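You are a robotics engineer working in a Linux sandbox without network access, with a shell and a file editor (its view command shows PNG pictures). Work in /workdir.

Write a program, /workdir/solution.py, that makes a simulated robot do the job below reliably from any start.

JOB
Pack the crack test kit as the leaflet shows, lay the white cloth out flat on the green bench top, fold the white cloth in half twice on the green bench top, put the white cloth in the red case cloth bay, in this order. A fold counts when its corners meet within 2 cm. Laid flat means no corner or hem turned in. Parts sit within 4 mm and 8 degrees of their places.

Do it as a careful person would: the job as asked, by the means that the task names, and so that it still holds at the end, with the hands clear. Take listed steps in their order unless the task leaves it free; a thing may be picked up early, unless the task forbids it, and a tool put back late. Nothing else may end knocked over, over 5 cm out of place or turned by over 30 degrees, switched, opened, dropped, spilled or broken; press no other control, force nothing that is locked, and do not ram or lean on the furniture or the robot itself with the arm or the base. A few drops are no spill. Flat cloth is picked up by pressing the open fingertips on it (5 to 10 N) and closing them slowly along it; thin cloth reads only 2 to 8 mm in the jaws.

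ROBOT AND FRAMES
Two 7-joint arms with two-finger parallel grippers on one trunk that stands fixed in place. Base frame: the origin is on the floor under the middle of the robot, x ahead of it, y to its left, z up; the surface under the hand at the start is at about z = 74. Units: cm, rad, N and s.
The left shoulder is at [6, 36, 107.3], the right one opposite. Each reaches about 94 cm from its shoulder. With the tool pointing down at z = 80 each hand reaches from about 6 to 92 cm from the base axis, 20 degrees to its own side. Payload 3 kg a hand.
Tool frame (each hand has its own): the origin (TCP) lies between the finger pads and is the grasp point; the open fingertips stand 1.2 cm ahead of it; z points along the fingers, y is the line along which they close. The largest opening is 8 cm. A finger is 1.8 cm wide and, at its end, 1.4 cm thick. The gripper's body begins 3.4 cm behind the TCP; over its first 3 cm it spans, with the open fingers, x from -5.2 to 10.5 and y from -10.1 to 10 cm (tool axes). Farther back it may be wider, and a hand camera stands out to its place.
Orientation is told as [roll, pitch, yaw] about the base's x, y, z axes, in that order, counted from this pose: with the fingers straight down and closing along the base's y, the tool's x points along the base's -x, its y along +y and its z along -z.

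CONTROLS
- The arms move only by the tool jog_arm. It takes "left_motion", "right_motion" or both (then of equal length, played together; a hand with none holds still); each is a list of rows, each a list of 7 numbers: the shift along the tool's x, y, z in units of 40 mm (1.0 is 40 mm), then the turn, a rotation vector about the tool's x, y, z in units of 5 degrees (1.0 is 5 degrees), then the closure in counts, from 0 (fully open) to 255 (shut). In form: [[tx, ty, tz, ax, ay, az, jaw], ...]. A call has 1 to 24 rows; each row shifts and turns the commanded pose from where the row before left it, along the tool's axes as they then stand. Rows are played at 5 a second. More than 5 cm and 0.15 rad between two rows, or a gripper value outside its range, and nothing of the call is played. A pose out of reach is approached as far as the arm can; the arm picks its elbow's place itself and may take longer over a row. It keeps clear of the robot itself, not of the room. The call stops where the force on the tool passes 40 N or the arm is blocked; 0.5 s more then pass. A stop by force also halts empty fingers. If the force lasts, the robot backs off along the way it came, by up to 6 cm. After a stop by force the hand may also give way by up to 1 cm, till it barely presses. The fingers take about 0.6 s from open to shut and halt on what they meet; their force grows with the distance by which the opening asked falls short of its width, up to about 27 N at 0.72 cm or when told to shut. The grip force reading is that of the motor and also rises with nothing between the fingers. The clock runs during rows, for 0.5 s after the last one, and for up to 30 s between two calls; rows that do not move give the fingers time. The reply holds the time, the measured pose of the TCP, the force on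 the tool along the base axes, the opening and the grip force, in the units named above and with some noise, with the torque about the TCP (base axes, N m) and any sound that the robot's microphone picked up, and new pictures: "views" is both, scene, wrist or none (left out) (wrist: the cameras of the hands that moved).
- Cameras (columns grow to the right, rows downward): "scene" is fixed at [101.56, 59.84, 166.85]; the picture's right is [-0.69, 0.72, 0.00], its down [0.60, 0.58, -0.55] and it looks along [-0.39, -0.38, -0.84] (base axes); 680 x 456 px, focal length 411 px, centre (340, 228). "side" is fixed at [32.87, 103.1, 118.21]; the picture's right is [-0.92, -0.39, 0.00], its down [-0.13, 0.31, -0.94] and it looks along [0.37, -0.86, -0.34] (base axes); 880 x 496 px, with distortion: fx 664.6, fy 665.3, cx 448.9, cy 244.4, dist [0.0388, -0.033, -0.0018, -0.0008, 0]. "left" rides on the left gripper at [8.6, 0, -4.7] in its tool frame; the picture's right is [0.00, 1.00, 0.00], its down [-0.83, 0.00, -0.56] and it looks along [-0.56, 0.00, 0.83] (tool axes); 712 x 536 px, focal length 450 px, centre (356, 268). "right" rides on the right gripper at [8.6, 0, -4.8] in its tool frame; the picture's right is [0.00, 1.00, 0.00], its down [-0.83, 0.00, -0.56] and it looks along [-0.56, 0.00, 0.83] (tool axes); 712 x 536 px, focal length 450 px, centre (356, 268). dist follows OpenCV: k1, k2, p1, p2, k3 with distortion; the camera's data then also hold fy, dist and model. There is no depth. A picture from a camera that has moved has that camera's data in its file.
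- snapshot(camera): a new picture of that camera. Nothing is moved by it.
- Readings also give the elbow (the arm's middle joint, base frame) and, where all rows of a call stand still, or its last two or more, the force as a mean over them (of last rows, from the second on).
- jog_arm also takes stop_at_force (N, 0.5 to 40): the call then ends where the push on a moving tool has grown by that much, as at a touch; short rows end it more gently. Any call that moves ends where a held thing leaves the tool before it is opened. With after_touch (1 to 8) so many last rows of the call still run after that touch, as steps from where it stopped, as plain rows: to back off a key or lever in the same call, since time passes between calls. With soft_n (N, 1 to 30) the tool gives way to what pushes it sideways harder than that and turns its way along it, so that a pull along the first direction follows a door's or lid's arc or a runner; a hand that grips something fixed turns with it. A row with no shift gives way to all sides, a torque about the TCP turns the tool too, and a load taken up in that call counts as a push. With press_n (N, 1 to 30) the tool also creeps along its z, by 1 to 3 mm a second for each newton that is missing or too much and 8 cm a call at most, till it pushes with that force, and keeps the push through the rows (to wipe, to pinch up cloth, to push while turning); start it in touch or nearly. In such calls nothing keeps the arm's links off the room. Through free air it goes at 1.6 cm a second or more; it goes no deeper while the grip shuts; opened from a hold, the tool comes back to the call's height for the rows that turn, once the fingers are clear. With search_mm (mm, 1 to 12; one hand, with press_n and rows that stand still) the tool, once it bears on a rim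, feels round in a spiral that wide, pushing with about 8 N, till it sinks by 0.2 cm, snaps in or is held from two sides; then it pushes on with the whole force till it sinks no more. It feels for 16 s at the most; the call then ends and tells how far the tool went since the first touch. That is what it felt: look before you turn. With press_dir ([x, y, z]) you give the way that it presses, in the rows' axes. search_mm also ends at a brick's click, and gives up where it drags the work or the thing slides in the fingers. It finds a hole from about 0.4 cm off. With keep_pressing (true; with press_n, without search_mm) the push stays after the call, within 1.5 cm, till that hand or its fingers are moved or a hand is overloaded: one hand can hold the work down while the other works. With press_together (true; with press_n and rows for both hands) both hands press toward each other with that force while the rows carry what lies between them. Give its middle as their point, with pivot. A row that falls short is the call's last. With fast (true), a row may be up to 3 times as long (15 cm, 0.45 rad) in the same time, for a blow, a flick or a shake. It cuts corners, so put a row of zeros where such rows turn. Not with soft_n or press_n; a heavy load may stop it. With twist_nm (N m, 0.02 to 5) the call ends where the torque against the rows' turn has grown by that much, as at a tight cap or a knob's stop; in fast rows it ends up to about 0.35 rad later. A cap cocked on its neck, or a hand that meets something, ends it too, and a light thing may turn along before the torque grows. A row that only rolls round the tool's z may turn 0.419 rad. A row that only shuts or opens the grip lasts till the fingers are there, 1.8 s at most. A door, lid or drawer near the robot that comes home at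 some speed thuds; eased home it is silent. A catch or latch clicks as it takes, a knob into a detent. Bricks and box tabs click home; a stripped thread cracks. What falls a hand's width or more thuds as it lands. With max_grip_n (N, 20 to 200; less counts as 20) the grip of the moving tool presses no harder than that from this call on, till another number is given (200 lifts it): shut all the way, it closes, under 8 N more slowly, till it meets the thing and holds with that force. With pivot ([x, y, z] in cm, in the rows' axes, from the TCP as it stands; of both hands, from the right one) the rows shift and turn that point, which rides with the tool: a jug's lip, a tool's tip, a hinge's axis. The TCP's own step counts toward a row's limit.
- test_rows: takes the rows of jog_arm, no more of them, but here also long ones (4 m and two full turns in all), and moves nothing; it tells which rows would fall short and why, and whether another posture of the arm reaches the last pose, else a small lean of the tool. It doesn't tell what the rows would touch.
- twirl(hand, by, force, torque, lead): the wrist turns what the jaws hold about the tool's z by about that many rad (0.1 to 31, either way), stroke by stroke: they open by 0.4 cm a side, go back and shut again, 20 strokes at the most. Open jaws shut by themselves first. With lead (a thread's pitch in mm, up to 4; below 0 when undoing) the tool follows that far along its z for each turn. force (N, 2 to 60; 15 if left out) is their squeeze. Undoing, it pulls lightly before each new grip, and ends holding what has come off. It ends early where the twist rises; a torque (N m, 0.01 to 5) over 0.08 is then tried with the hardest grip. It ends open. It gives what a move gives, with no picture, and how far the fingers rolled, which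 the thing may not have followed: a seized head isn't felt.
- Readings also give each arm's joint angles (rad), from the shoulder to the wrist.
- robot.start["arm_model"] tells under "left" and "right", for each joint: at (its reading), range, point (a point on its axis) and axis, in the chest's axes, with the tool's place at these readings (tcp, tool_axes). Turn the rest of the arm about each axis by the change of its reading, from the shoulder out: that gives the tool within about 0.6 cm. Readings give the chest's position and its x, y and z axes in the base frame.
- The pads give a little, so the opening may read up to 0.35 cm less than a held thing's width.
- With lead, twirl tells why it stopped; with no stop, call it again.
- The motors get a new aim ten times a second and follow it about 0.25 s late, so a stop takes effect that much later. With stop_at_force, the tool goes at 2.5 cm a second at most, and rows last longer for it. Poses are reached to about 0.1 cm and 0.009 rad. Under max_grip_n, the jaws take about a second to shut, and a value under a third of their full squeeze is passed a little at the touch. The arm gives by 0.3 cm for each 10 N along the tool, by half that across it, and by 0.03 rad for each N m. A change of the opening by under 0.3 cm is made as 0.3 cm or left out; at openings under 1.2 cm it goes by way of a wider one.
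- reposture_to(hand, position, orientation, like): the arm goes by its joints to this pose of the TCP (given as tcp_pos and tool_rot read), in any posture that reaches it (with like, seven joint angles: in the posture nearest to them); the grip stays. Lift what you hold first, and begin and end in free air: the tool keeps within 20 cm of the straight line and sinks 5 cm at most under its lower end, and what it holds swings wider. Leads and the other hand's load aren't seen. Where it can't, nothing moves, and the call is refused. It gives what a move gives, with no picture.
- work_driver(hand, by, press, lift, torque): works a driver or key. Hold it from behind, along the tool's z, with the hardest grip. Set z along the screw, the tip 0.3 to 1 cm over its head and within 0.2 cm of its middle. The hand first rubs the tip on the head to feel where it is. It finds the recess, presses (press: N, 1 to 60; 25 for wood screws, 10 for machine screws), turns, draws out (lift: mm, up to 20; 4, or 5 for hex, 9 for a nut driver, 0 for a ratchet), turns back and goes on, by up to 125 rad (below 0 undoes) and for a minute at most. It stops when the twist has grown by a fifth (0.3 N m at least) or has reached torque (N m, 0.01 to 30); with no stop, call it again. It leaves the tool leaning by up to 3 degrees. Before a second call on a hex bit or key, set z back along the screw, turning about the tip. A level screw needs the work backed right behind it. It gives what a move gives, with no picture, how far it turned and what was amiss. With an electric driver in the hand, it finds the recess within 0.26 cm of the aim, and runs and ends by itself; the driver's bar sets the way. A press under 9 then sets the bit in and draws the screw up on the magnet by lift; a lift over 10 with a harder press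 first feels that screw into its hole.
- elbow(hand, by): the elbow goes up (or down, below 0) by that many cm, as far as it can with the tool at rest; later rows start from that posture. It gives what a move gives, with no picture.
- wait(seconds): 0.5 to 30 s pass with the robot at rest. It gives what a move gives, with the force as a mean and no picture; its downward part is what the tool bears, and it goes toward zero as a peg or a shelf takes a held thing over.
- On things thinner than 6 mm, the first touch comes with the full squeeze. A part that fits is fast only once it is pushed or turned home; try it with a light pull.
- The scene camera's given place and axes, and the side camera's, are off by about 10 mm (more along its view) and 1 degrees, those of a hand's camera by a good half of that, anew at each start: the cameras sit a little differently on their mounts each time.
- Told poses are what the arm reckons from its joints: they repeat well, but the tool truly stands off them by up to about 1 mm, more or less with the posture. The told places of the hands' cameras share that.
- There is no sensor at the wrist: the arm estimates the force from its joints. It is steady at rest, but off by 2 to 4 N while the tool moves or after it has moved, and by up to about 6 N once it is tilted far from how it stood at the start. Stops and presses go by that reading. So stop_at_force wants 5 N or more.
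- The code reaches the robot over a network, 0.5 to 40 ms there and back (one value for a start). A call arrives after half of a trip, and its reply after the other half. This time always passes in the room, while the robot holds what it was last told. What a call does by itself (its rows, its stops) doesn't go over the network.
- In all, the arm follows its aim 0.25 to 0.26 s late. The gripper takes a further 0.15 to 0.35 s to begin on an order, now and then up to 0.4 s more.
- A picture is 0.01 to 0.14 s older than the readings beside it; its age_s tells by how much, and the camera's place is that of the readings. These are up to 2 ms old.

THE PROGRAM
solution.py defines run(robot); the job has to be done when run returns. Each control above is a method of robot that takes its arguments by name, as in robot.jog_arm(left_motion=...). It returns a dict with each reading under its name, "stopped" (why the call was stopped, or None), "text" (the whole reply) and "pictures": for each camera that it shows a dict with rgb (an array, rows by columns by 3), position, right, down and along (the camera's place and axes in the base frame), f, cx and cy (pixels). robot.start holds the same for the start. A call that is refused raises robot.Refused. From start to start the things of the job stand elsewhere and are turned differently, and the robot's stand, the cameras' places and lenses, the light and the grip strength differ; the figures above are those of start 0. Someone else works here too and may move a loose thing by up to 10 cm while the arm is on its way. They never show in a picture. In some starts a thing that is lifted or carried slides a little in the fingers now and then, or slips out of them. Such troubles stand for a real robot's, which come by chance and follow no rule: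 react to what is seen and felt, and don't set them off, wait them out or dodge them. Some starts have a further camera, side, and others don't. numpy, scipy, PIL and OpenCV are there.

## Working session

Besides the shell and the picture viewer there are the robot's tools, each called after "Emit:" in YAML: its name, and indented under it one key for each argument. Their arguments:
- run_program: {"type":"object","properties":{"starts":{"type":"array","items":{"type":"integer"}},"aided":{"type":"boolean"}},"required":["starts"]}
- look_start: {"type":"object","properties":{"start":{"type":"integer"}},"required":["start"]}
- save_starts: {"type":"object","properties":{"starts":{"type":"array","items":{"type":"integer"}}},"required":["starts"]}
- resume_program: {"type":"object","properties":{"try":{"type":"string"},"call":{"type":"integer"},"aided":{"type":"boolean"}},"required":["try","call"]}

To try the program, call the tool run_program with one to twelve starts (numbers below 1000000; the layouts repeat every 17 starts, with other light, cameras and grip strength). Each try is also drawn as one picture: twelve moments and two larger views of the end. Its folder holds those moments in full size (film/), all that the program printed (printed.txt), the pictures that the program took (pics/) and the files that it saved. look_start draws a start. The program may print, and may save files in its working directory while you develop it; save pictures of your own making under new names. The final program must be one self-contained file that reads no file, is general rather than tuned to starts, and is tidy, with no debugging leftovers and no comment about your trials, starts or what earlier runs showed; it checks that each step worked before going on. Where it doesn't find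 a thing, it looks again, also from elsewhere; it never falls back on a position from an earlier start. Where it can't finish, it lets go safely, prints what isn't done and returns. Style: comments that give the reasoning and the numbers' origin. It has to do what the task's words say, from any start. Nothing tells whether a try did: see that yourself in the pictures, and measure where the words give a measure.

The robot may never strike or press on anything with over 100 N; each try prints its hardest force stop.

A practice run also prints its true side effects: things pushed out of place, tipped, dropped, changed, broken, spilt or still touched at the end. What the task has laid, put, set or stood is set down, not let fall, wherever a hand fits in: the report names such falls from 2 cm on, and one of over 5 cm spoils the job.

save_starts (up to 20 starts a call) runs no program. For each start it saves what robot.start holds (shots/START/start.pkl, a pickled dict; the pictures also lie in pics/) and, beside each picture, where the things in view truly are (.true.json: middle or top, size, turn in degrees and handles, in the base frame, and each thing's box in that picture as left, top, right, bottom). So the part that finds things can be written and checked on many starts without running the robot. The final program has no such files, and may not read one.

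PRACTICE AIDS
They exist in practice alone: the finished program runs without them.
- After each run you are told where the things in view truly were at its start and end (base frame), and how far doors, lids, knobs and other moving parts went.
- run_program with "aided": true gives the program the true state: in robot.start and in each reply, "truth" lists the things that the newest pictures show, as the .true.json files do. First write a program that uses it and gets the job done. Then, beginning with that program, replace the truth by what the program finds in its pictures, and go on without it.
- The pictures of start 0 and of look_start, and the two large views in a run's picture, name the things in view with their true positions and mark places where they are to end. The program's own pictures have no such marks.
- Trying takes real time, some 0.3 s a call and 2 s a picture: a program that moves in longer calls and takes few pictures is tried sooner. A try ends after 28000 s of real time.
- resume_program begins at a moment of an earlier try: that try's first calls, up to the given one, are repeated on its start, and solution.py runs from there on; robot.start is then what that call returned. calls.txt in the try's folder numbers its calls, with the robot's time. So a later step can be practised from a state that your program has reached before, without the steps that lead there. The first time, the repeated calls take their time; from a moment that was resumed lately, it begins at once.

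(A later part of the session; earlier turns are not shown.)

```bash
cd /workdir && cat dev/m6_pack.py; cat dev/m3_vision.py
```

```text
# ---------------------------------------------------------------- packing

# How much wider than a part the fingers open to come down over it.
ROOM = 1.6


def rated(w, hand, kind, poses):
    """Those of the poses on a part that the arm can take up and rise from, each with its cost."""
    postures = Postures(hand, poses)
    clearance = postures.clearance([other.column for other in w.others(kind)] + w.leaflet)
    usable = (postures.spare > 0) & (Postures(hand, [q.moved(UP * 12) for q in poses]).spare > 0)
    usable &= (postures.clearance(w.case.columns) > 0.1) & (clearance > 0.3)
    return [(3 * max(0, 2 - room) ** 2 + 0.3 * abs(q.yaw - bearing_of(q.p - SHOULDER[hand])), q)
            for q, room, ok in zip(poses, clearance, usable) if ok]


def grasps(w, hand, part, tilt, gap):
    """The usable hand poses on a part, with their cost. tilt is the fingers' tilt when the part stands."""
    kind = part.kind
    # The gripper's body begins 3.4 cm behind the TCP; the part's upper rim stays 0.3 cm short of it.
    depth = min(kind.depth - 0.5 * abs(math.sin(tilt)), (3.1 - max(kind.width / 2, min(kind.half_length, 2.4)) * abs(math.sin(tilt))) / math.cos(tilt))
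    p = part.foot + part.axes[:, 2] * (kind.height - depth)
    if not part.upright:
        # A lying part is taken with the hand leaning over its top, so that a forward swing stands it up.
        yaws = math.atan2(part.axes[1, 2], part.axes[0, 2]) + 2 * math.pi * np.arange(-1, 2)
        tilt, p = max(tilt - math.pi / 2, -0.8), p + UP * max(1.75 - kind.width / 2, 0)
    elif kind.half_length:
        yaws = part.yaw + math.pi * np.arange(-2, 3)
    else:
        yaws = np.arange(-4.1, 4.1, 0.2)
    # In a pocket the fingertips stay above the foam.
    p[2] = max(p[2], part.foot[2] + part.sunk + 0.35 + FINGERTIP * math.cos(tilt) + 0.9 * abs(math.sin(tilt)))
    return rated(w, hand, kind, [Pose(p, yaw, tilt, gap=gap) for yaw in yaws])


def plan_transfer(w, hand, part, goal):
    """The cheapest (cost, pose to take the part, pose to put it at the goal), or None.
    Tilt costs, since it lowers the wrist and the camera toward the other parts."""
    best = None
    # A squat part rights itself from a small lean, so it needs less than the whole quarter turn.
    stand_up = np.arange(0.55 if part.kind.height < 5 else 0.8, 1.3, 0.1)
    for tilt in sorted(np.arange(-3, 7) * 0.15, key=abs) if part.upright else stand_up:
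        if best and 2 * abs(tilt) > best[0]:
            break
        takes, puts = grasps(w, hand, part, tilt, part.kind.width + ROOM), grasps(w, hand, goal, tilt, part.kind.width + 0.8)
        options = [(a + b + 0.3 * abs(take.yaw - put.yaw) + 2 * abs(tilt) + 0.3 * (tilt < 0), take, put) for a, take in takes for b, put in puts]
        best = min(options + ([best] if best else []), key=lambda option: option[0], default=None)
    return best


def free_spot(w, kind):
    """The part standing on bare bench beside the case, well away from the others."""
    spots = np.array([at(w.case.xy(xy), BENCH_Z) for xy in lattice(np.arange(-12, 13, 2.0), np.arange(-42, -23, 2.0))])
    around = np.vstack([circle(radius, 0, np.arange(12) * math.pi / 6)[0] for radius in (2, 4.5)])
    bare = agreement(w.overview, lambda eye: [("bench", spots[:, None] + around)])[0]
    room = np.min([column.distance(spots) for column in w.obstacles(kind.name)], axis=0)
    merit = np.minimum(room, 12) + 30 * bare - 0.15 * np.linalg.norm(spots[:, :2] - w.case.xy((-2, -30)), axis=1)
    return Part(kind, spots[merit.argmax()], np.eye(3))


def carried_along(part, before, after):
    """The part after the frame (origin, axes) that holds it has moved."""
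    turn = after[1] @ before[1].T
    return replace(part, foot=after[0] + turn @ (part.foot - before[0]), axes=turn @ part.axes, sunk=0.0)


def find_in_fingers(view, expected, gain, may_swing):
    """The held part in the picture, and its support. It may have slid down, or, taken lying, swung
    between the pads; that is believed only where the support is better by the given gain."""
    hand, fit = view.hand_pose, lambda part: part.fitted([view], (0.15, 0.15, 0.3, 0.01, 0.01, 0.03), reaches=(0.4, 0.2, 0.1))
    unmoved, support = fit(expected)
    if support < 0.85:
        guesses = [replace(expected, foot=expected.foot - UP * slide) for slide in (0.8, 1.5, 2.2, 2.9) if slide < expected.kind.depth + 1]
        guesses += [carried_along(expected, (hand.p, np.eye(3)), (hand.p, Rotation.from_rotvec(swing * hand.axes[:, 1]).as_matrix()))
                    for swing in (-0.45, -0.3, -0.15, 0.15, 0.3, 0.45) if may_swing]
        moved, its_support = max(map(fit, guesses), key=lambda found: found[1])
        if its_support > max(support + gain, FOUND) and (may_swing or np.linalg.norm((moved.foot - expected.foot)[:2]) < 0.6):
            return moved, its_support
    return unmoved, support


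def let_go(w, hand, gap):
    """Opens the fingers and draws them straight up."""
    w.arms.set_gap(hand, min(gap, 8.0))
    w.arms.move(hand, w.arms.aim[hand].moved(UP * 6), step=2)


def take(w, hand, part, grasp):
    """Takes the part, looking at it twice on the way down. Returns it as held and that view, or None."""
    arms, kind, width = w.arms, part.kind, grasp.gap - ROOM
    hover = grasp.moved(UP * 6).but(gap=8.0)
    if w.go(hand, hover):
        return None
    seen, support = part.fitted([w.look(hand)], screens=w.others(kind), reaches=(1.0, 0.5, 0.25, 0.1))
    if support < FOUND or np.linalg.norm(seen.foot - part.foot) > 1.3:
        return None
    w.parts[kind.name] = seen
    if kind.half_length or not part.upright:
        turn = seen.axes @ part.axes.T
        grasp = grasp.but(p=seen.foot + turn @ (grasp.p - part.foot), yaw=grasp.yaw + bearing_of(turn[:, 0]))
    else:
        grasp = grasp.moved(seen.foot - part.foot)
    if arms.move(hand, grasp.moved(UP * 4.5), grasp, step=1.5, stop_at_force=8):
        arms.move(hand, hover)
        return None
    again, support = seen.fitted([w.look(hand)], (0.3, 0.3, 0, 0, 0, 0), w.others(kind), (0.4, 0.2, 0.1))
    if support < 0.3 or np.linalg.norm(again.foot - seen.foot) > 0.6:
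        arms.move(hand, hover)
        return None
    arms.set_gap(hand, 0.0)
    down = arms.measured(hand)
    if abs(arms.width(hand) - width) < 0.5 and not arms.move(hand, grasp.but(gap=0.0).moved(UP * (3 + part.sunk)), step=1):
        view = w.look(hand)
        expected = carried_along(seen, (down.p, down.axes), (view.hand_pose.p, view.hand_pose.axes))
        held, support = find_in_fingers(view, expected, 0.1, not part.upright)
        if support > 0.3 and (not part.upright or np.linalg.norm(held.foot - expected.foot) < 0.7):
            return held, view
    # It is not held as it should be: it goes back down before the fingers open.
    if arms.width(hand) > 1:
        arms.move(hand, grasp.but(gap=0.0), step=0.25, stop_at_force=6)
    let_go(w, hand, width + 2.5)
    return None


def pose_for(held, hand_pose, foot, pose):
    """The pose, turned as given, that brings the held part's foot there."""
    return pose.but(p=foot - pose.axes @ hand_pose.axes.T @ (held.foot - hand_pose.p), gap=0.0)


# A pocket leaves a part 0.1 to 0.15 cm of play. Where it meets the rim, it is tried in rings around the aim.
TRIAL_OFFSETS = [np.zeros(3)] + [at(radius * heading(math.pi + 2 * math.pi * step / count), 0)
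                                 for radius, count in ((0.22, 6), (0.45, 9)) for step in sorted(range(count), key=lambda i: min(i, count - i))]


def lower_into(w, hand, held, hand_pose, goal, put):
    """Lowers the held part from above the goal. Returns whether it went in."""
    arms = w.arms
    seated = pose_for(held, hand_pose, goal.foot, put).p[2]
    # Down to the floor, or as far as the fingertips may go.
    lowest, over = max(seated - 0.3, put.p[2] - 0.1 if goal.sunk else 0.0), seated + goal.sunk + 0.5
    for offset in TRIAL_OFFSETS:
        arms.move(hand, pose_for(held, hand_pose, goal.foot + offset, put).at_height(over), step=1.2, stop_at_force=6)
        # The joints stick by about 0.1 cm, which is all the play there is, so the readings close the loop.
        for _ in range(3):
            now = arms.measured(hand)
            error = at(pose_for(held, hand_pose, goal.foot + offset, now).p - now.p, 0)
            if np.linalg.norm(error) < 0.06:
                break
            arms.move(hand, arms.aim[hand].moved(0.7 * error))
        arms.move(hand, arms.aim[hand].at_height(lowest), step=0.25, stop_at_force=6)
        # A part that has slid a little in the fingers reaches the floor early.
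        reached = arms.measured(hand).p[2]
        if not goal.sunk or reached < max(seated + 1.4, lowest + 0.25):
            return True
        over = reached + 0.6
        arms.move(hand, arms.aim[hand].at_height(over))
        if arms.width(hand) < 1:
            break
    return False


def transfer(w, hand, part, goal, grasp, put):
    """Takes the part and sets it at the goal. Returns whether it is seen there afterwards."""
    arms, kind = w.arms, part.kind
    taken = take(w, hand, part, grasp)
    if not taken:
        return False
    held, view = taken
    for _ in range(4):
        pose = view.hand_pose
        # The hand makes up for how the part leans or is turned in it.
        own = carried_along(held, (pose.p, pose.axes), (pose.p, put.axes))
        lean = math.atan2(own.axes[:2, 2] @ heading(put.yaw), own.axes[2, 2])
        put = put.but(tilt=put.tilt + lean * (abs(lean) > 0.03 and kind.height > 5),
                      yaw=put.yaw + wrap(goal.yaw - own.yaw, math.pi) * bool(kind.half_length))
        # 3 cm over the rim the pocket shows in front of the part, and a slide does no harm.
        over = pose_for(held, pose, goal.foot + UP * (goal.sunk + 3), put)
        corners = np.vstack([rectangle(max(kind.half_length, kind.radius), kind.radius, z, 3)[0] for z in (0, kind.height / 2)])
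        load = (held.foot + corners @ held.axes.T - pose.p) @ pose.axes
        stopped = w.travel(hand, over, load, without=kind.name)
        if arms.width(hand) < 1:
            let_go(w, hand, 8.0)
            return False
        if stopped:
            arms.move(hand, arms.aim[hand].moved(UP * 4))
        before, view = view, w.look(hand)
        held = carried_along(held, before.frame(), view.frame())
        seen, _ = find_in_fingers(view, held, 0.15, not part.upright)
        slipped = np.linalg.norm(seen.foot - held.foot) > 0.9
        if slipped:
            held = seen
        if stopped or slipped:
            continue
        if goal.sunk:
            case, support = w.case.fitted([view], w.others(kind) + [held])
            if support < 0.4:
                break
            if support > 0.7:
                goal = replace(goal, foot=at(case.xy(w.pockets[kind.name]), Case.FLOOR))
        if lower_into(w, hand, held, view.hand_pose, goal, put):
            let_go(w, hand, kind.width + 0.8)
            w.parts[kind.name] = goal
            return is_there(goal, [w.look(hand)], w.others(kind))
    # It does not go in, or the case is not where it was: the part is stood on the bench again.
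    spot, put = free_spot(w, kind), put.but(gap=0.0)
    w.travel(hand, pose_for(held, view.hand_pose, spot.foot + UP * 3, put), load, without=kind.name)
    lower_into(w, hand, held, view.hand_pose, spot, put)
    let_go(w, hand, kind.width + ROOM)
    w.parts[kind.name] = spot
    w.follow_case()
    return False


def plan_quarter_turn(w, brush, spot):
    """A fallen brush is too long to be taken by its ends, so it is righted by quarter turns about the pads'
    axis, the hand swinging from an eighth one way to an eighth the other: it is stood on its end, then laid
    on its bristles. It is held 1.9 cm off its middle, for the camera to clear the bench at the forward tilt.
    Returns the cheapest (cost, hand, pose to take it, pose to put it over the spot, the brush there), or None."""
    kind, (length, _, top) = brush.kind, brush.axes.T
    if abs(length[2]) > 0.7:
        ways, tilt, height = [(-top, UP)], math.pi / 4, kind.height - 1.0
    else:
        ways, tilt, height = [(length, length), (-length, -length)], -math.pi / 4, kind.half_length + 1.9
    on_side, options = abs(brush.axes[2, 1]) > 0.7, []
    middle, width = (brush.foot + top * kind.height / 2, kind.height) if on_side else (brush.foot + top * (kind.height - 1.0), kind.width)
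    # At such a tilt the fingertips' corners are 1.5 cm below the TCP.
    middle[2] += max(0.0, 1.75 - (kind.radius if on_side else 1.0)) * (tilt < 0)
    for hand in HANDS:
        takes = [Pose(middle + 1.9 * off, bearing_of(ahead) + turns * 2 * math.pi, tilt, gap=width + ROOM) for ahead, off in ways for turns in (-1, 0, 1)]
        puts = [Pose(at(spot, BENCH_Z + height), yaw, -tilt, gap=width + ROOM) for yaw in np.arange(-3.0, 3.1, 0.3)]
        for a, take in rated(w, hand, kind, takes):
            options += [(a + b + 0.3 * abs(take.yaw - put.yaw), hand, take, put, carried_along(brush, (take.p, take.axes), (put.p, put.axes)))
                        for b, put in rated(w, hand, kind, puts)]
    feasible = (option for option in sorted(options, key=lambda option: option[0]) if option[-1].upright or plan_quarter_turn(w, option[-1], spot))
    return next(feasible, None)


def turn_brush(w, brush):
    """Gives the fallen brush a quarter turn, or, where no hand can, slides it clear under the fingertips."""
    arms, kind, spot = w.arms, brush.kind, free_spot(w, brush.kind).foot
    plan = plan_quarter_turn(w, brush, spot[:2])
    if plan:
        _, hand, grasp, put, turned = plan
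        if take(w, hand, brush, grasp):
            w.travel(hand, put.moved(UP * 3).but(gap=0.0), (brush.balls - grasp.p) @ grasp.axes, without=kind.name, margin=4.0)
            arms.move(hand, put.moved(-UP * 0.3).but(gap=0.0), step=0.25, stop_at_force=6)
            let_go(w, hand, put.gap + 1)
            w.parts[kind.name] = turned
        return
    top = at(brush.column.middle, brush.column.top + FINGERTIP)
    options = [(cost, hand, pose) for hand in HANDS for cost, pose in rated(w, hand, kind, [Pose(top, yaw, gap=0.0) for yaw in np.arange(-3.0, 3.1, 0.2)])]
    if not options:
        raise Unfinished("no hand can get at the fallen brush")
    _, hand, pose = min(options, key=lambda option: option[0])
    if not w.go(hand, pose.moved(UP * 2)):
        arms.move(hand, pose.moved(-UP), step=0.25, stop_at_force=6)
        arms.move(hand, arms.aim[hand].moved(at(7 * unit((spot - top)[:2]), 0)), step=0.7, press_n=6)
        arms.move(hand, arms.aim[hand].moved(UP * 6))


def find_again(w, kind):
    """After a mishap a part may be near where it was last, in its pocket, or anywhere else."""
    last, home, others = w.parts[kind.name], w.home(kind), w.others(kind)
    for part in [home] if last.sunk else [last, home]:
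        views = [w.look_at("left", part.foot[:2], 36, yaw) for yaw in (-0.3, -1.5)]
        if not part.sunk:
            part = part.fitted(views, screens=others, reaches=(1.0, 0.5, 0.25, 0.1))[0]
        if is_there(part, views, others):
            w.parts[kind.name] = part
            return
    w.find_parts([part.kind for part in w.parts.values() if not part.sunk or part.kind == kind])


def pack_part(w, kind):
    for _ in range(12):
        part, goal, hand = w.parts[kind.name], w.home(kind), "left"
        if part.sunk:
            return
        if kind.half_length and not part.upright:
            turn_brush(w, part)
            find_again(w, kind)
            continue
        plan = plan_transfer(w, hand, part, goal) if part.upright else None
        if not plan or plan[0] > 5:
            # From an awkward place, or lying, it is first stood where the left hand can take it well.
            spot = free_spot(w, kind)
            relays = [(plan_transfer(w, either, part, spot), either) for either in HANDS]
            relays = [(relay[0], relay, either) for relay, either in relays if relay and (not plan or relay[0] < plan[0] - 2)]
            if relays and (not part.upright or np.linalg.norm(spot.foot - part.foot) > 4):
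                (_, plan, hand), goal = min(relays, key=lambda relay: relay[0]), spot
        if not plan:
            raise Unfinished(f"no hand can get at the {kind.name}")
        if not transfer(w, hand, part, goal, *plan[1:]):
            find_again(w, kind)
    raise Unfinished(f"the {kind.name} is not in its pocket")


def is_gone(part, view):
    """Whether the picture shows bare bench where the part should be."""
    low, high, *_ = part.kind.sections[0]
    spots = part.foot + np.outer(np.linspace(low + 0.5, high - 0.5, 5), part.axes[:, 2])
    return view.read(view.project(spots), "bench").mean() > 0.5


def pack(w):
    for _ in range(3):
        for kind in KINDS:
            loose = [part for part in w.parts.values() if not part.sunk]
            if 0 < len(loose) < len(KINDS):
                # Someone may have moved a part meanwhile.
                view = w.look_at("left", np.mean([part.foot[:2] for part in loose], axis=0), 46, -1.3)
                if any(is_gone(part, view) for part in loose):
                    w.find_parts([part.kind for part in loose])
            pack_part(w, kind)
        views = w.follow_case()
        for kind in KINDS:
            if not is_there(w.home(kind), views, w.others(kind)):
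                find_again(w, kind)
        if all(part.sunk for part in w.parts.values()):
            return
    raise Unfinished("the parts do not stay in their pockets")


# ---------------------------------------------------------------- pictures

# Colours as ranges of (red - green, blue - green, brightness), in logarithms and counted from the
# bench top in the same picture, which takes out the light's and the camera's cast.
ANY = (-9.0, 9.0)
COLOURS = {"bench": ((-0.16, 0.12), (-0.14, 0.11), (-0.85, 0.5)),
           "red": ((0.75, 9.0), (-0.2, 9.0), ANY),
           "blue": ((-9.0, 0.4), (0.36, 9.0), ANY),
           "yellow": (ANY, (-9.0, -0.6), ANY),
           "wood": ((0.33, 0.8), (-0.55, -0.04), (-0.8, 0.7)),
           "white": ((0.13, 0.45), (0.0, 0.36), (-0.2, 9.0)),
           "dark": ((0.05, 0.5), (-0.05, 0.45), (-9.0, -0.2)),
           "glossy": ((0.03, 0.5), (-0.08, 0.45), (-9.0, 0.6))}
# How the logarithms of red, green and blue change from any background to a thing of that colour.
HINTS = {"red": (1, -1, 0), "blue": (-1, 0, 1), "yellow": (0.5, 0.5, -1), "wood": (1, 0, -1), "white": (0.7, 0, 0.3),
         "dark": (-0.2, -0.6, -0.2), "glossy": (-0.2, -0.6, -0.2), None: (0, 0, 0)}


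class Camera:
    """What is learnt about a hand's camera: how it sits off its told place (shift and turn, in its
    own axes), and the colour in which it sees the bench."""

    def __init__(self):
        self.mount = np.zeros(6)
        self.bench = None


class View:
    """One picture, with the pose of the hand that took it."""

    def __init__(self, picture, camera, hand_pose):
        self.picture, self.camera, self.hand_pose = picture, camera, hand_pose
        self.sharp = cv2.GaussianBlur(picture["rgb"].astype(np.float32), (0, 0), 0.7)
        red, green, blue = np.moveaxis(np.log(cv2.GaussianBlur(self.sharp, (0, 0), 0.9) + 4), -1, 0)
        tones = np.stack([red - green, blue - green, (red + green + blue) / 3], -1)
        greenish = (tones[..., 0] < -0.08) & (tones[..., 1] < 0.02) & (tones[..., 1] > -0.6)
        if greenish.mean() > 0.08 or camera.bench is None:
            camera.bench = np.median(tones[greenish] if greenish.any() else tones[0], axis=0)
        self.tones = tones - camera.bench
        self.maps = {"free": self._beside_fingers()}

    def _beside_fingers(self):
        free = np.zeros(self.sharp.shape[:2], np.uint8)
        free[3:-3, 3:-3] = 1
        pose = self.hand_pose
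        for finger in finger_points(pose.gap).reshape(2, 2, -1, 3).swapaxes(0, 1):
            corners = self.project(pose.p + finger.reshape(-1, 3) @ pose.axes.T)
            hull = cv2.convexHull(np.clip(corners, -3000, 3000).astype(np.int32))
            cv2.fillConvexPoly(free, hull, 0)
            cv2.polylines(free, [hull], True, 0, 50)
        return free.astype(np.float32)

    def frame(self, mount=None):
        mount = self.camera.mount if mount is None else mount
        axes = np.array([self.picture[name] for name in ("right", "down", "along")]).T
        return self.picture["position"] + axes @ mount[:3], axes @ Rotation.from_rotvec(mount[3:]).as_matrix()

    @property
    def eye(self):
        return self.frame()[0]

    def project(self, points, mount=None):
        eye, axes = self.frame(mount)
        local = (points - eye) @ axes
        centre = np.array([self.picture["cx"], self.picture["cy"]]) - 0.5
        return self.picture["f"] * local[..., :2] / np.maximum(local[..., 2:], 0.1) + centre

    def map(self, colour):
        """How far each pixel has that colour, from 0 to 1."""
        if colour not in self.maps:
            low, high = np.array(COLOURS[colour], np.float32).T
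            inside = np.minimum(self.tones - low, high - self.tones) / np.float32([0.08, 0.08, 0.2])
            self.maps[colour] = np.clip(inside.min(-1) + 0.5, 0, 1) * self.maps["free"]
        return self.maps[colour]

    def read(self, pixels, colour):
        column, row = (np.clip(np.rint(pixels[..., i]), 0, self.sharp.shape[1 - i] - 1).astype(int) for i in (0, 1))
        return self.map(colour)[row, column]

    def snap(self, edges, reach, mount=None):
        """For the points of a model's edges, the picture's edges within reach cm across them.
        Returns their pixels, the normals, which points are in view and which have found an edge."""
        pixels = self.project(edges.points, mount)
        normals = unit(self.project(edges.points + 0.01 * edges.tangents, mount) - pixels)[:, ::-1] * [-1, 1]
        normals *= np.where(dot(normals, self.project(edges.inside, mount) - pixels) < 0, -1, 1)[:, None]
        reach = np.clip(reach * self.picture["f"] / np.linalg.norm(edges.points - self.eye, axis=1), 1.5, 30.0)[:, None]
        offsets = np.arange(-reach.max() - 2.5, reach.max() + 2.51, 0.25)
        line = np.clip(pixels[:, None] + normals[:, None] * offsets[:, None], -9, 9999).astype(np.float32)
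        profile = cv2.remap(self.sharp, line[..., 0], line[..., 1], cv2.INTER_CUBIC, borderMode=cv2.BORDER_REPLICATE)
        slope, offsets = np.linalg.norm(profile[:, 9:-5] - profile[:, 5:-9], axis=2), offsets[8:-8]
        before, here, after = slope[:, :-2], slope[:, 1:-1], slope[:, 2:]
        step = np.log((np.maximum(profile[:, 16:], 0) + 4) / (np.maximum(profile[:, :-16], 0) + 4))
        fitting = (dot(step, edges.hints[:, None]) > 0.08) | ~edges.hints.any(1)[:, None]
        # A slope of 4 grey levels a pixel stands out of the grain; of two edges the nearer is preferred.
        merit = fitting * (here > 4) * (here >= np.maximum(before, after)) * np.sqrt(here) * np.maximum(1.3 - (offsets / reach) ** 2, 0)
        best = np.arange(len(pixels)), merit.argmax(1)
        shift = offsets[best[1]] + 0.125 * (before - after)[best] / np.minimum((before - 2 * here + after)[best], -1e-3)
        in_view = self.read(pixels, "free") > 0
        return pixels + normals * shift[:, None], normals, in_view, in_view & (merit[best] > 0)


@dataclass(frozen=True)
class Edges:
    """Points on a model's edges with the way the edge runs, a point on the thing's side of it,
    how the colour changes toward that side (see HINTS), and whether the edge shows at all."""
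    points: np.ndarray
    tangents: np.ndarray
    inside: np.ndarray
    hints: np.ndarray
    shown: np.ndarray

    @staticmethod
    def of(curves):
        """From a list of (points, tangents, inside, colour, shown)."""
        rows = [np.broadcast_arrays(points, tangents, inside, HINTS[colour], shown) for points, tangents, inside, colour, shown in curves]
        *vectors, shown = (np.vstack(column) for column in zip(*rows))
        return Edges(*vectors, shown[:, 0])

    def placed(self, origin, axes):
        return replace(self, points=origin + self.points @ axes.T, tangents=self.tangents @ axes.T, inside=origin + self.inside @ axes.T)


def behind(parts, points, eye):
    """Which points the parts hide from the eye."""
    hidden = np.zeros(len(points), bool)
    for part in parts:
        rays, to_balls = unit(points - eye), part.balls - eye
        depth = rays @ to_balls.T
        near = dot(to_balls, to_balls) - depth ** 2 < (part.kind.radius + 0.3) ** 2
        hidden |= (near & (depth < np.linalg.norm(points - eye, axis=1)[:, None] + 1)).any(1)
    return hidden


def agreement(views, spots):
    """For many candidate places at once, how far groups of spots have their colours, over all views.
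    spots(eye) gives [(colour, points), ...] with the points as candidates x spots x 3."""
    hits = seen = 0
    for view in views:
        groups = [(colour, view.project(points)) for colour, points in spots(view.eye)]
        hits = hits + np.array([view.read(pixels, colour).mean(-1) for colour, pixels in groups])
        seen = seen + np.array([view.read(pixels, "free").mean(-1) for _, pixels in groups])
    return hits / np.maximum(seen, 0.5)


def fit_edges(views, model, spread, reaches, screens=(), mount=lambda x: None):
    """Fits the corrections x of a thing, model(x), to the pictures. spread is how far each may be off
    (0 fixes it), reaches how far edges are sought in each round, screens are parts that may hide it.
    Returns x and the support: the share of its edges in view that lie on an edge of the picture."""
    spread = np.array(spread, float)
    x = np.zeros(len(spread))
    for reach in reaches:
        found, expected = [], 0
        for view in views:
            own = model(x * spread).own_edges(view.eye)
            edges = own.placed(*model(x * spread).frame)
            pixels, normals, in_view, hit = view.snap(edges, reach, mount(x * spread))
            shown = edges.shown & ~behind(screens, edges.points, view.eye)
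            found.append((view, own.points[hit & shown], pixels[hit & shown], normals[hit & shown]))
            expected += (in_view & shown).sum()

        def misses(x):
            origin, axes = model(x * spread).frame
            return np.concatenate([dot(view.project(origin + points @ axes.T, mount(x * spread)) - pixels, normals)
                                   for view, points, pixels, normals in found])

        x = least_squares(lambda x: np.r_[misses(x), x], x, loss="cauchy", f_scale=max(0.7, 8 * reach), max_nfev=15).x
    return x * spread, (np.abs(misses(x)) < 1.8).sum() / max(expected, 16)
```

```bash
cd /workdir && for d in runs/055_start*; do echo "== $d"; grep -E "CLOTH (seen|flat|strip|square|bay)|misfit|span" $d/notes.txt | cut -c1-175 | head -9; done
```

```text
== runs/055_start68
[156 263s] CLOTH seen 0.54 [[53.1, -20.0, 74.2], [47.1, -36.6, 74.1], [78.0, -23.4, 74.1], [82.1, -2.6, 74.1]] 0.54 76.40
[156 263s] Sheet.misfit  -> (16.61 4.03 4.27)
[165 282s] CLOTH seen 0.56 [[45.0, -17.3, 74.2], [39.8, -34.7, 74.1], [70.9, -22.4, 74.1], [75.6, -1.9, 74.1]] 0.56 76.70
[165 282s] Sheet.misfit  -> (17.29 4.15 4.16)
[174 299s] CLOTH seen 0.56 [[43.1, -17.1, 74.2], [38.2, -34.8, 74.1], [69.3, -22.3, 74.1], [73.7, -1.7, 74.1]] 0.56 76.60
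[174 299s] Sheet.misfit  -> (16.85 4.52 4.15)
[189 335s] CLOTH seen 0.56 [[44.2, -15.7, 74.2], [38.7, -33.5, 74.1], [70.0, -22.4, 74.1], [74.5, -0.8, 74.1]] 0.56 76.60
[189 335s] Sheet.misfit  -> (14.61 0.92 4.88)
[200 364s] span 31.49 30.35 34.00
== runs/055_start69
[129 216s] CLOTH seen 0.54 [[45.0, -31.4, 74.2], [34.5, -45.6, 74.1], [67.9, -41.7, 74.1], [77.8, -23.0, 74.1]] 0.54 76.40
[129 216s] Sheet.misfit  -> (16.82 4.00 4.23)
[138 237s] CLOTH seen 0.55 [[37.8, -12.3, 74.2], [29.3, -28.4, 73.1], [62.3, -24.4, 74.1], [71.7, -5.3, 74.1]] 0.55 76.40
[138 237s] Sheet.misfit  -> (15.96 1.00 4.17)
[149 266s] span 32.13 32.35 34.00
[164 292s] CLOTH seen 0.95 [[37.9, -0.5, 74.1], [40.8, -37.3, 74.1], [76.0, -34.8, 74.1], [72.7, 2.4, 74.1]] 0.95 75.70
[164 292s] Sheet.misfit  -> (2.17 0.46 1.00)
[175 316s] CLOTH seen 0.93 [[41.1, 0.0, 74.1], [39.1, -37.0, 74.1], [72.1, -40.8, 74.1], [75.7, -3.5, 74.1]] 0.93 77.00
[175 316s] Sheet.misfit  -> (1.85 -0.11 1.37)
== runs/055_start70
[134 217s] CLOTH seen 0.54 [[48.9, -22.8, 74.2], [40.4, -38.3, 74.1], [73.2, -30.1, 74.1], [80.2, -10.2, 74.1]] 0.54 76.40
[134 217s] Sheet.misfit  -> (16.51 3.58 4.19)
[145 240s] CLOTH seen 0.54 [[40.4, -17.0, 74.2], [33.8, -32.6, 74.1], [66.3, -24.1, 74.1], [72.4, -3.7, 74.1]] 0.54 76.40
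[145 240s] Sheet.misfit  -> (16.56 3.15 4.31)
[156 270s] span 33.36 32.35 34.00
[171 297s] CLOTH seen 0.97 [[37.9, -0.6, 74.1], [42.6, -37.4, 74.1], [79.1, -32.7, 74.1], [72.5, 4.0, 74.1]] 0.97 75.70
[171 297s] Sheet.misfit  -> (2.16 0.80 1.10)
[180 319s] CLOTH seen 0.85 [[43.2, 2.6, 74.1], [40.7, -33.4, 74.1], [66.7, -40.8, 74.1], [77.8, -5.2, 74.1]] 0.85 76.50
[180 319s] Sheet.misfit  -> (6.81 0.36 1.11)
== runs/055_start71
[136 212s] CLOTH seen 0.54 [[40.6, -33.9, 74.2], [32.3, -49.5, 74.1], [64.8, -41.0, 74.1], [71.9, -21.0, 74.1]] 0.54 76.50
[136 212s] Sheet.misfit  -> (16.53 3.56 4.39)
[145 230s] CLOTH seen 0.55 [[32.1, -27.8, 74.2], [25.5, -43.9, 74.1], [57.7, -34.8, 74.1], [63.6, -14.3, 74.1]] 0.55 76.40
[145 230s] Sheet.misfit  -> (16.76 1.13 4.34)
[156 259s] span 34.45 32.35 34.00
[171 287s] CLOTH seen 0.98 [[31.1, -7.3, 74.1], [35.1, -44.1, 74.1], [70.8, -39.0, 74.1], [67.5, -2.5, 74.1]] 0.98 75.40
[171 287s] Sheet.misfit  -> (1.16 0.19 1.50)
[180 306s] CLOTH seen 0.81 [[43.1, -6.9, 74.1], [26.3, -31.6, 72.8], [57.1, -51.0, 74.1], [69.4, -17.0, 74.1]] 0.81 76.90
[180 306s] Sheet.misfit  -> (7.17 0.25 3.35)
== runs/055_start73
== runs/055_start76
[159 261s] CLOTH seen 0.53 [[53.8, -20.7, 74.2], [46.1, -36.3, 74.1], [78.3, -26.7, 74.1], [84.5, -6.4, 74.1]] 0.53 76.40
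[159 261s] Sheet.misfit  -> (16.70 4.14 4.20)
[168 278s] CLOTH seen 0.54 [[50.3, -21.8, 74.2], [47.4, -39.2, 74.1], [75.9, -22.0, 74.1], [76.9, -1.0, 74.1]] 0.54 76.50
[168 278s] Sheet.misfit  -> (16.48 3.56 4.84)
[177 295s] CLOTH seen 0.56 [[47.6, -19.9, 74.2], [45.8, -37.5, 74.1], [74.5, -20.5, 74.1], [75.1, 0.6, 74.1]] 0.56 76.50
[177 295s] Sheet.misfit  -> (15.62 3.84 5.07)
[188 331s] span 34.85 32.35 31.00
[201 358s] CLOTH seen 0.97 [[46.2, 2.2, 74.1], [48.7, -34.7, 74.1], [85.0, -30.7, 74.1], [81.9, 4.5, 74.1]] 0.97 75.40
[201 358s] Sheet.misfit  -> (0.61 0.20 1.53)
== runs/055_start78
[133 217s] CLOTH seen 0.54 [[47.4, -29.9, 74.2], [34.4, -41.8, 74.1], [68.0, -44.5, 74.1], [81.2, -28.0, 74.1]] 0.54 76.40
[133 217s] Sheet.misfit  -> (16.83 4.23 4.09)
[142 239s] CLOTH seen 0.52 [[32.8, -14.0, 74.3], [24.7, -25.6, 68.1], [54.4, -29.7, 74.1], [67.6, -13.2, 74.1]] 0.52 76.50
[142 239s] Sheet.misfit  -> (16.96 1.87 4.55)
[157 283s] CLOTH seen 0.55 [[34.4, -12.9, 74.2], [23.9, -24.7, 69.4], [54.5, -30.9, 74.1], [68.6, -12.7, 74.1]] 0.55 76.70
[157 283s] Sheet.misfit  -> (14.45 3.17 4.39)
[168 317s] span 31.48 30.35 34.00
[183 346s] CLOTH seen 0.94 [[35.0, 1.6, 74.1], [37.5, -35.4, 74.1], [73.1, -33.2, 74.1], [69.3, 3.6, 74.1]] 0.94 75.80
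[183 346s] Sheet.misfit  -> (2.97 0.16 0.80)
== runs/055_start79
[167 277s] CLOTH seen 0.54 [[54.1, -34.5, 74.2], [44.9, -49.4, 74.2], [77.9, -43.1, 74.1], [86.2, -23.5, 74.1]] 0.54 76.40
[167 277s] Sheet.misfit  -> (16.81 4.19 3.97)
[179 304s] CLOTH seen 0.54 [[41.5, -12.1, 74.2], [33.7, -27.6, 72.6], [66.2, -21.8, 74.1], [74.3, -2.0, 74.1]] 0.54 76.50
[179 304s] Sheet.misfit  -> (16.16 -1.30 4.47)
[190 333s] span 33.69 32.35 31.00
[205 362s] CLOTH seen 0.99 [[37.2, -9.5, 72.9], [39.3, -46.6, 74.1], [76.0, -43.9, 74.2], [73.1, -6.1, 74.1]] 0.99 74.60
[216 384s] CLOTH seen 0.99 [[39.4, -9.7, 74.1], [42.3, -46.5, 74.1], [79.0, -43.8, 74.2], [75.9, -6.0, 74.1]] 0.99 74.50
[227 405s] CLOTH seen 1.00 [[42.3, -9.7, 74.1], [45.2, -46.5, 74.1], [81.9, -43.8, 74.2], [78.8, -5.9, 74.1]] 1.00 74.50
[227 405s] Sheet.misfit  -> (0.48 0.79 0.83)
== runs/055_start81
[145 230s] CLOTH seen 0.54 [[39.1, -35.7, 74.2], [31.2, -51.5, 74.1], [63.5, -42.4, 74.1], [70.1, -22.2, 74.1]] 0.54 76.40
[145 230s] Sheet.misfit  -> (16.46 3.23 4.16)
[156 252s] CLOTH seen 0.55 [[32.6, -27.9, 74.2], [26.6, -44.5, 74.1], [58.5, -34.9, 74.1], [64.3, -14.4, 74.1]] 0.55 76.50
[156 252s] Sheet.misfit  -> (16.12 2.10 4.47)
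[167 285s] span 33.56 32.35 34.00
[184 318s] CLOTH seen 0.96 [[32.8, -5.5, 74.1], [36.9, -42.4, 74.1], [72.7, -38.9, 74.1], [67.8, -2.0, 74.1]] 0.96 75.60
[184 318s] Sheet.misfit  -> (2.98 0.15 0.84)
[195 341s] CLOTH seen 0.79 [[48.1, -3.3, 74.1], [29.9, -35.9, 74.1], [65.1, -47.3, 74.1], [73.7, -19.5, 74.1]] 0.79 78.30
[195 341s] Sheet.misfit  -> (7.55 1.18 1.44)
== runs/055_start82
[137 220s] CLOTH seen 0.54 [[40.0, -21.6, 74.2], [32.4, -37.3, 74.1], [64.5, -27.2, 74.1], [70.5, -6.8, 74.1]] 0.54 76.40
[137 220s] Sheet.misfit  -> (16.83 3.74 4.08)
[148 248s] span 33.35 32.35 34.00
[163 276s] CLOTH seen 0.98 [[26.4, 10.2, 74.1], [27.3, -26.5, 74.1], [64.5, -25.3, 74.2], [62.5, 11.8, 74.1]] 0.98 74.90
[163 276s] Sheet.misfit  -> (0.81 0.47 0.68)
[163 276s] CLOTH flat 0.98 [[26.4, 10.2, 74.1], [27.3, -26.5, 74.1], [64.5, -25.3, 74.2], [62.5, 11.8, 74.1]] 0.98 74.90
[180 323s] CLOTH strip 1.4/1.2 [[35.9, 9.0, 74.1], [34.8, -28.1, 74.3], [35.2, -29.2, 74.1], [34.8, 8.2, 74.1]] 0.52 75.50
[180 323s] Sheet.misfit  -> (0.04 1.55 1.47)
    s = fold_to_square(w, s); cl('square'); s.misfit(0, 18.5, 18.5)
== runs/055_start83
[149 227s] CLOTH seen 0.53 [[48.9, -16.2, 74.2], [41.0, -32.0, 74.1], [73.3, -22.6, 74.1], [79.7, -2.3, 74.1]] 0.53 76.40
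[149 227s] Sheet.misfit  -> (16.54 3.70 4.34)
[158 245s] CLOTH seen 0.55 [[44.1, -12.3, 74.2], [37.6, -28.3, 74.1], [69.8, -18.9, 74.1], [75.3, 1.7, 74.1]] 0.55 76.40
[158 245s] Sheet.misfit  -> (16.24 3.02 4.39)
[169 274s] span 33.59 32.35 34.00
[185 302s] CLOTH seen 0.95 [[37.9, 16.6, 74.1], [38.8, -20.5, 74.1], [75.0, -19.3, 74.1], [72.7, 17.8, 74.1]] 0.95 75.60
[185 302s] Sheet.misfit  -> (1.89 0.12 1.05)
[196 338s] span 28.40 25.90 34.00
[211 364s] CLOTH seen 0.90 [[39.1, 13.4, 74.1], [43.1, -23.5, 74.1], [73.1, -20.1, 74.1], [73.4, 17.1, 74.1]] 0.90 75.90
== runs/055_start84
[139 219s] CLOTH seen 0.54 [[52.7, -28.3, 74.2], [43.5, -43.4, 74.1], [76.5, -37.0, 74.1], [84.8, -17.4, 74.1]] 0.54 76.40
[139 219s] Sheet.misfit  -> (17.09 4.39 4.01)
[148 239s] CLOTH seen 0.54 [[45.0, -26.2, 74.2], [41.7, -43.9, 74.1], [70.6, -27.3, 74.1], [72.7, -6.5, 74.1]] 0.54 76.50
[148 239s] Sheet.misfit  -> (17.11 4.24 4.99)
[157 255s] CLOTH seen 0.56 [[42.6, -24.0, 74.2], [39.7, -41.9, 74.1], [69.0, -25.6, 74.1], [70.5, -4.6, 74.1]] 0.56 76.50
[157 255s] Sheet.misfit  -> (15.71 4.97 5.29)
[168 288s] span 34.07 32.35 34.00
[183 319s] CLOTH seen 0.97 [[42.2, 4.3, 74.1], [43.9, -32.7, 74.1], [79.5, -30.2, 74.1], [78.2, 6.1, 74.1]] 0.97 75.50
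[183 319s] Sheet.misfit  -> (1.31 0.16 1.19)
```

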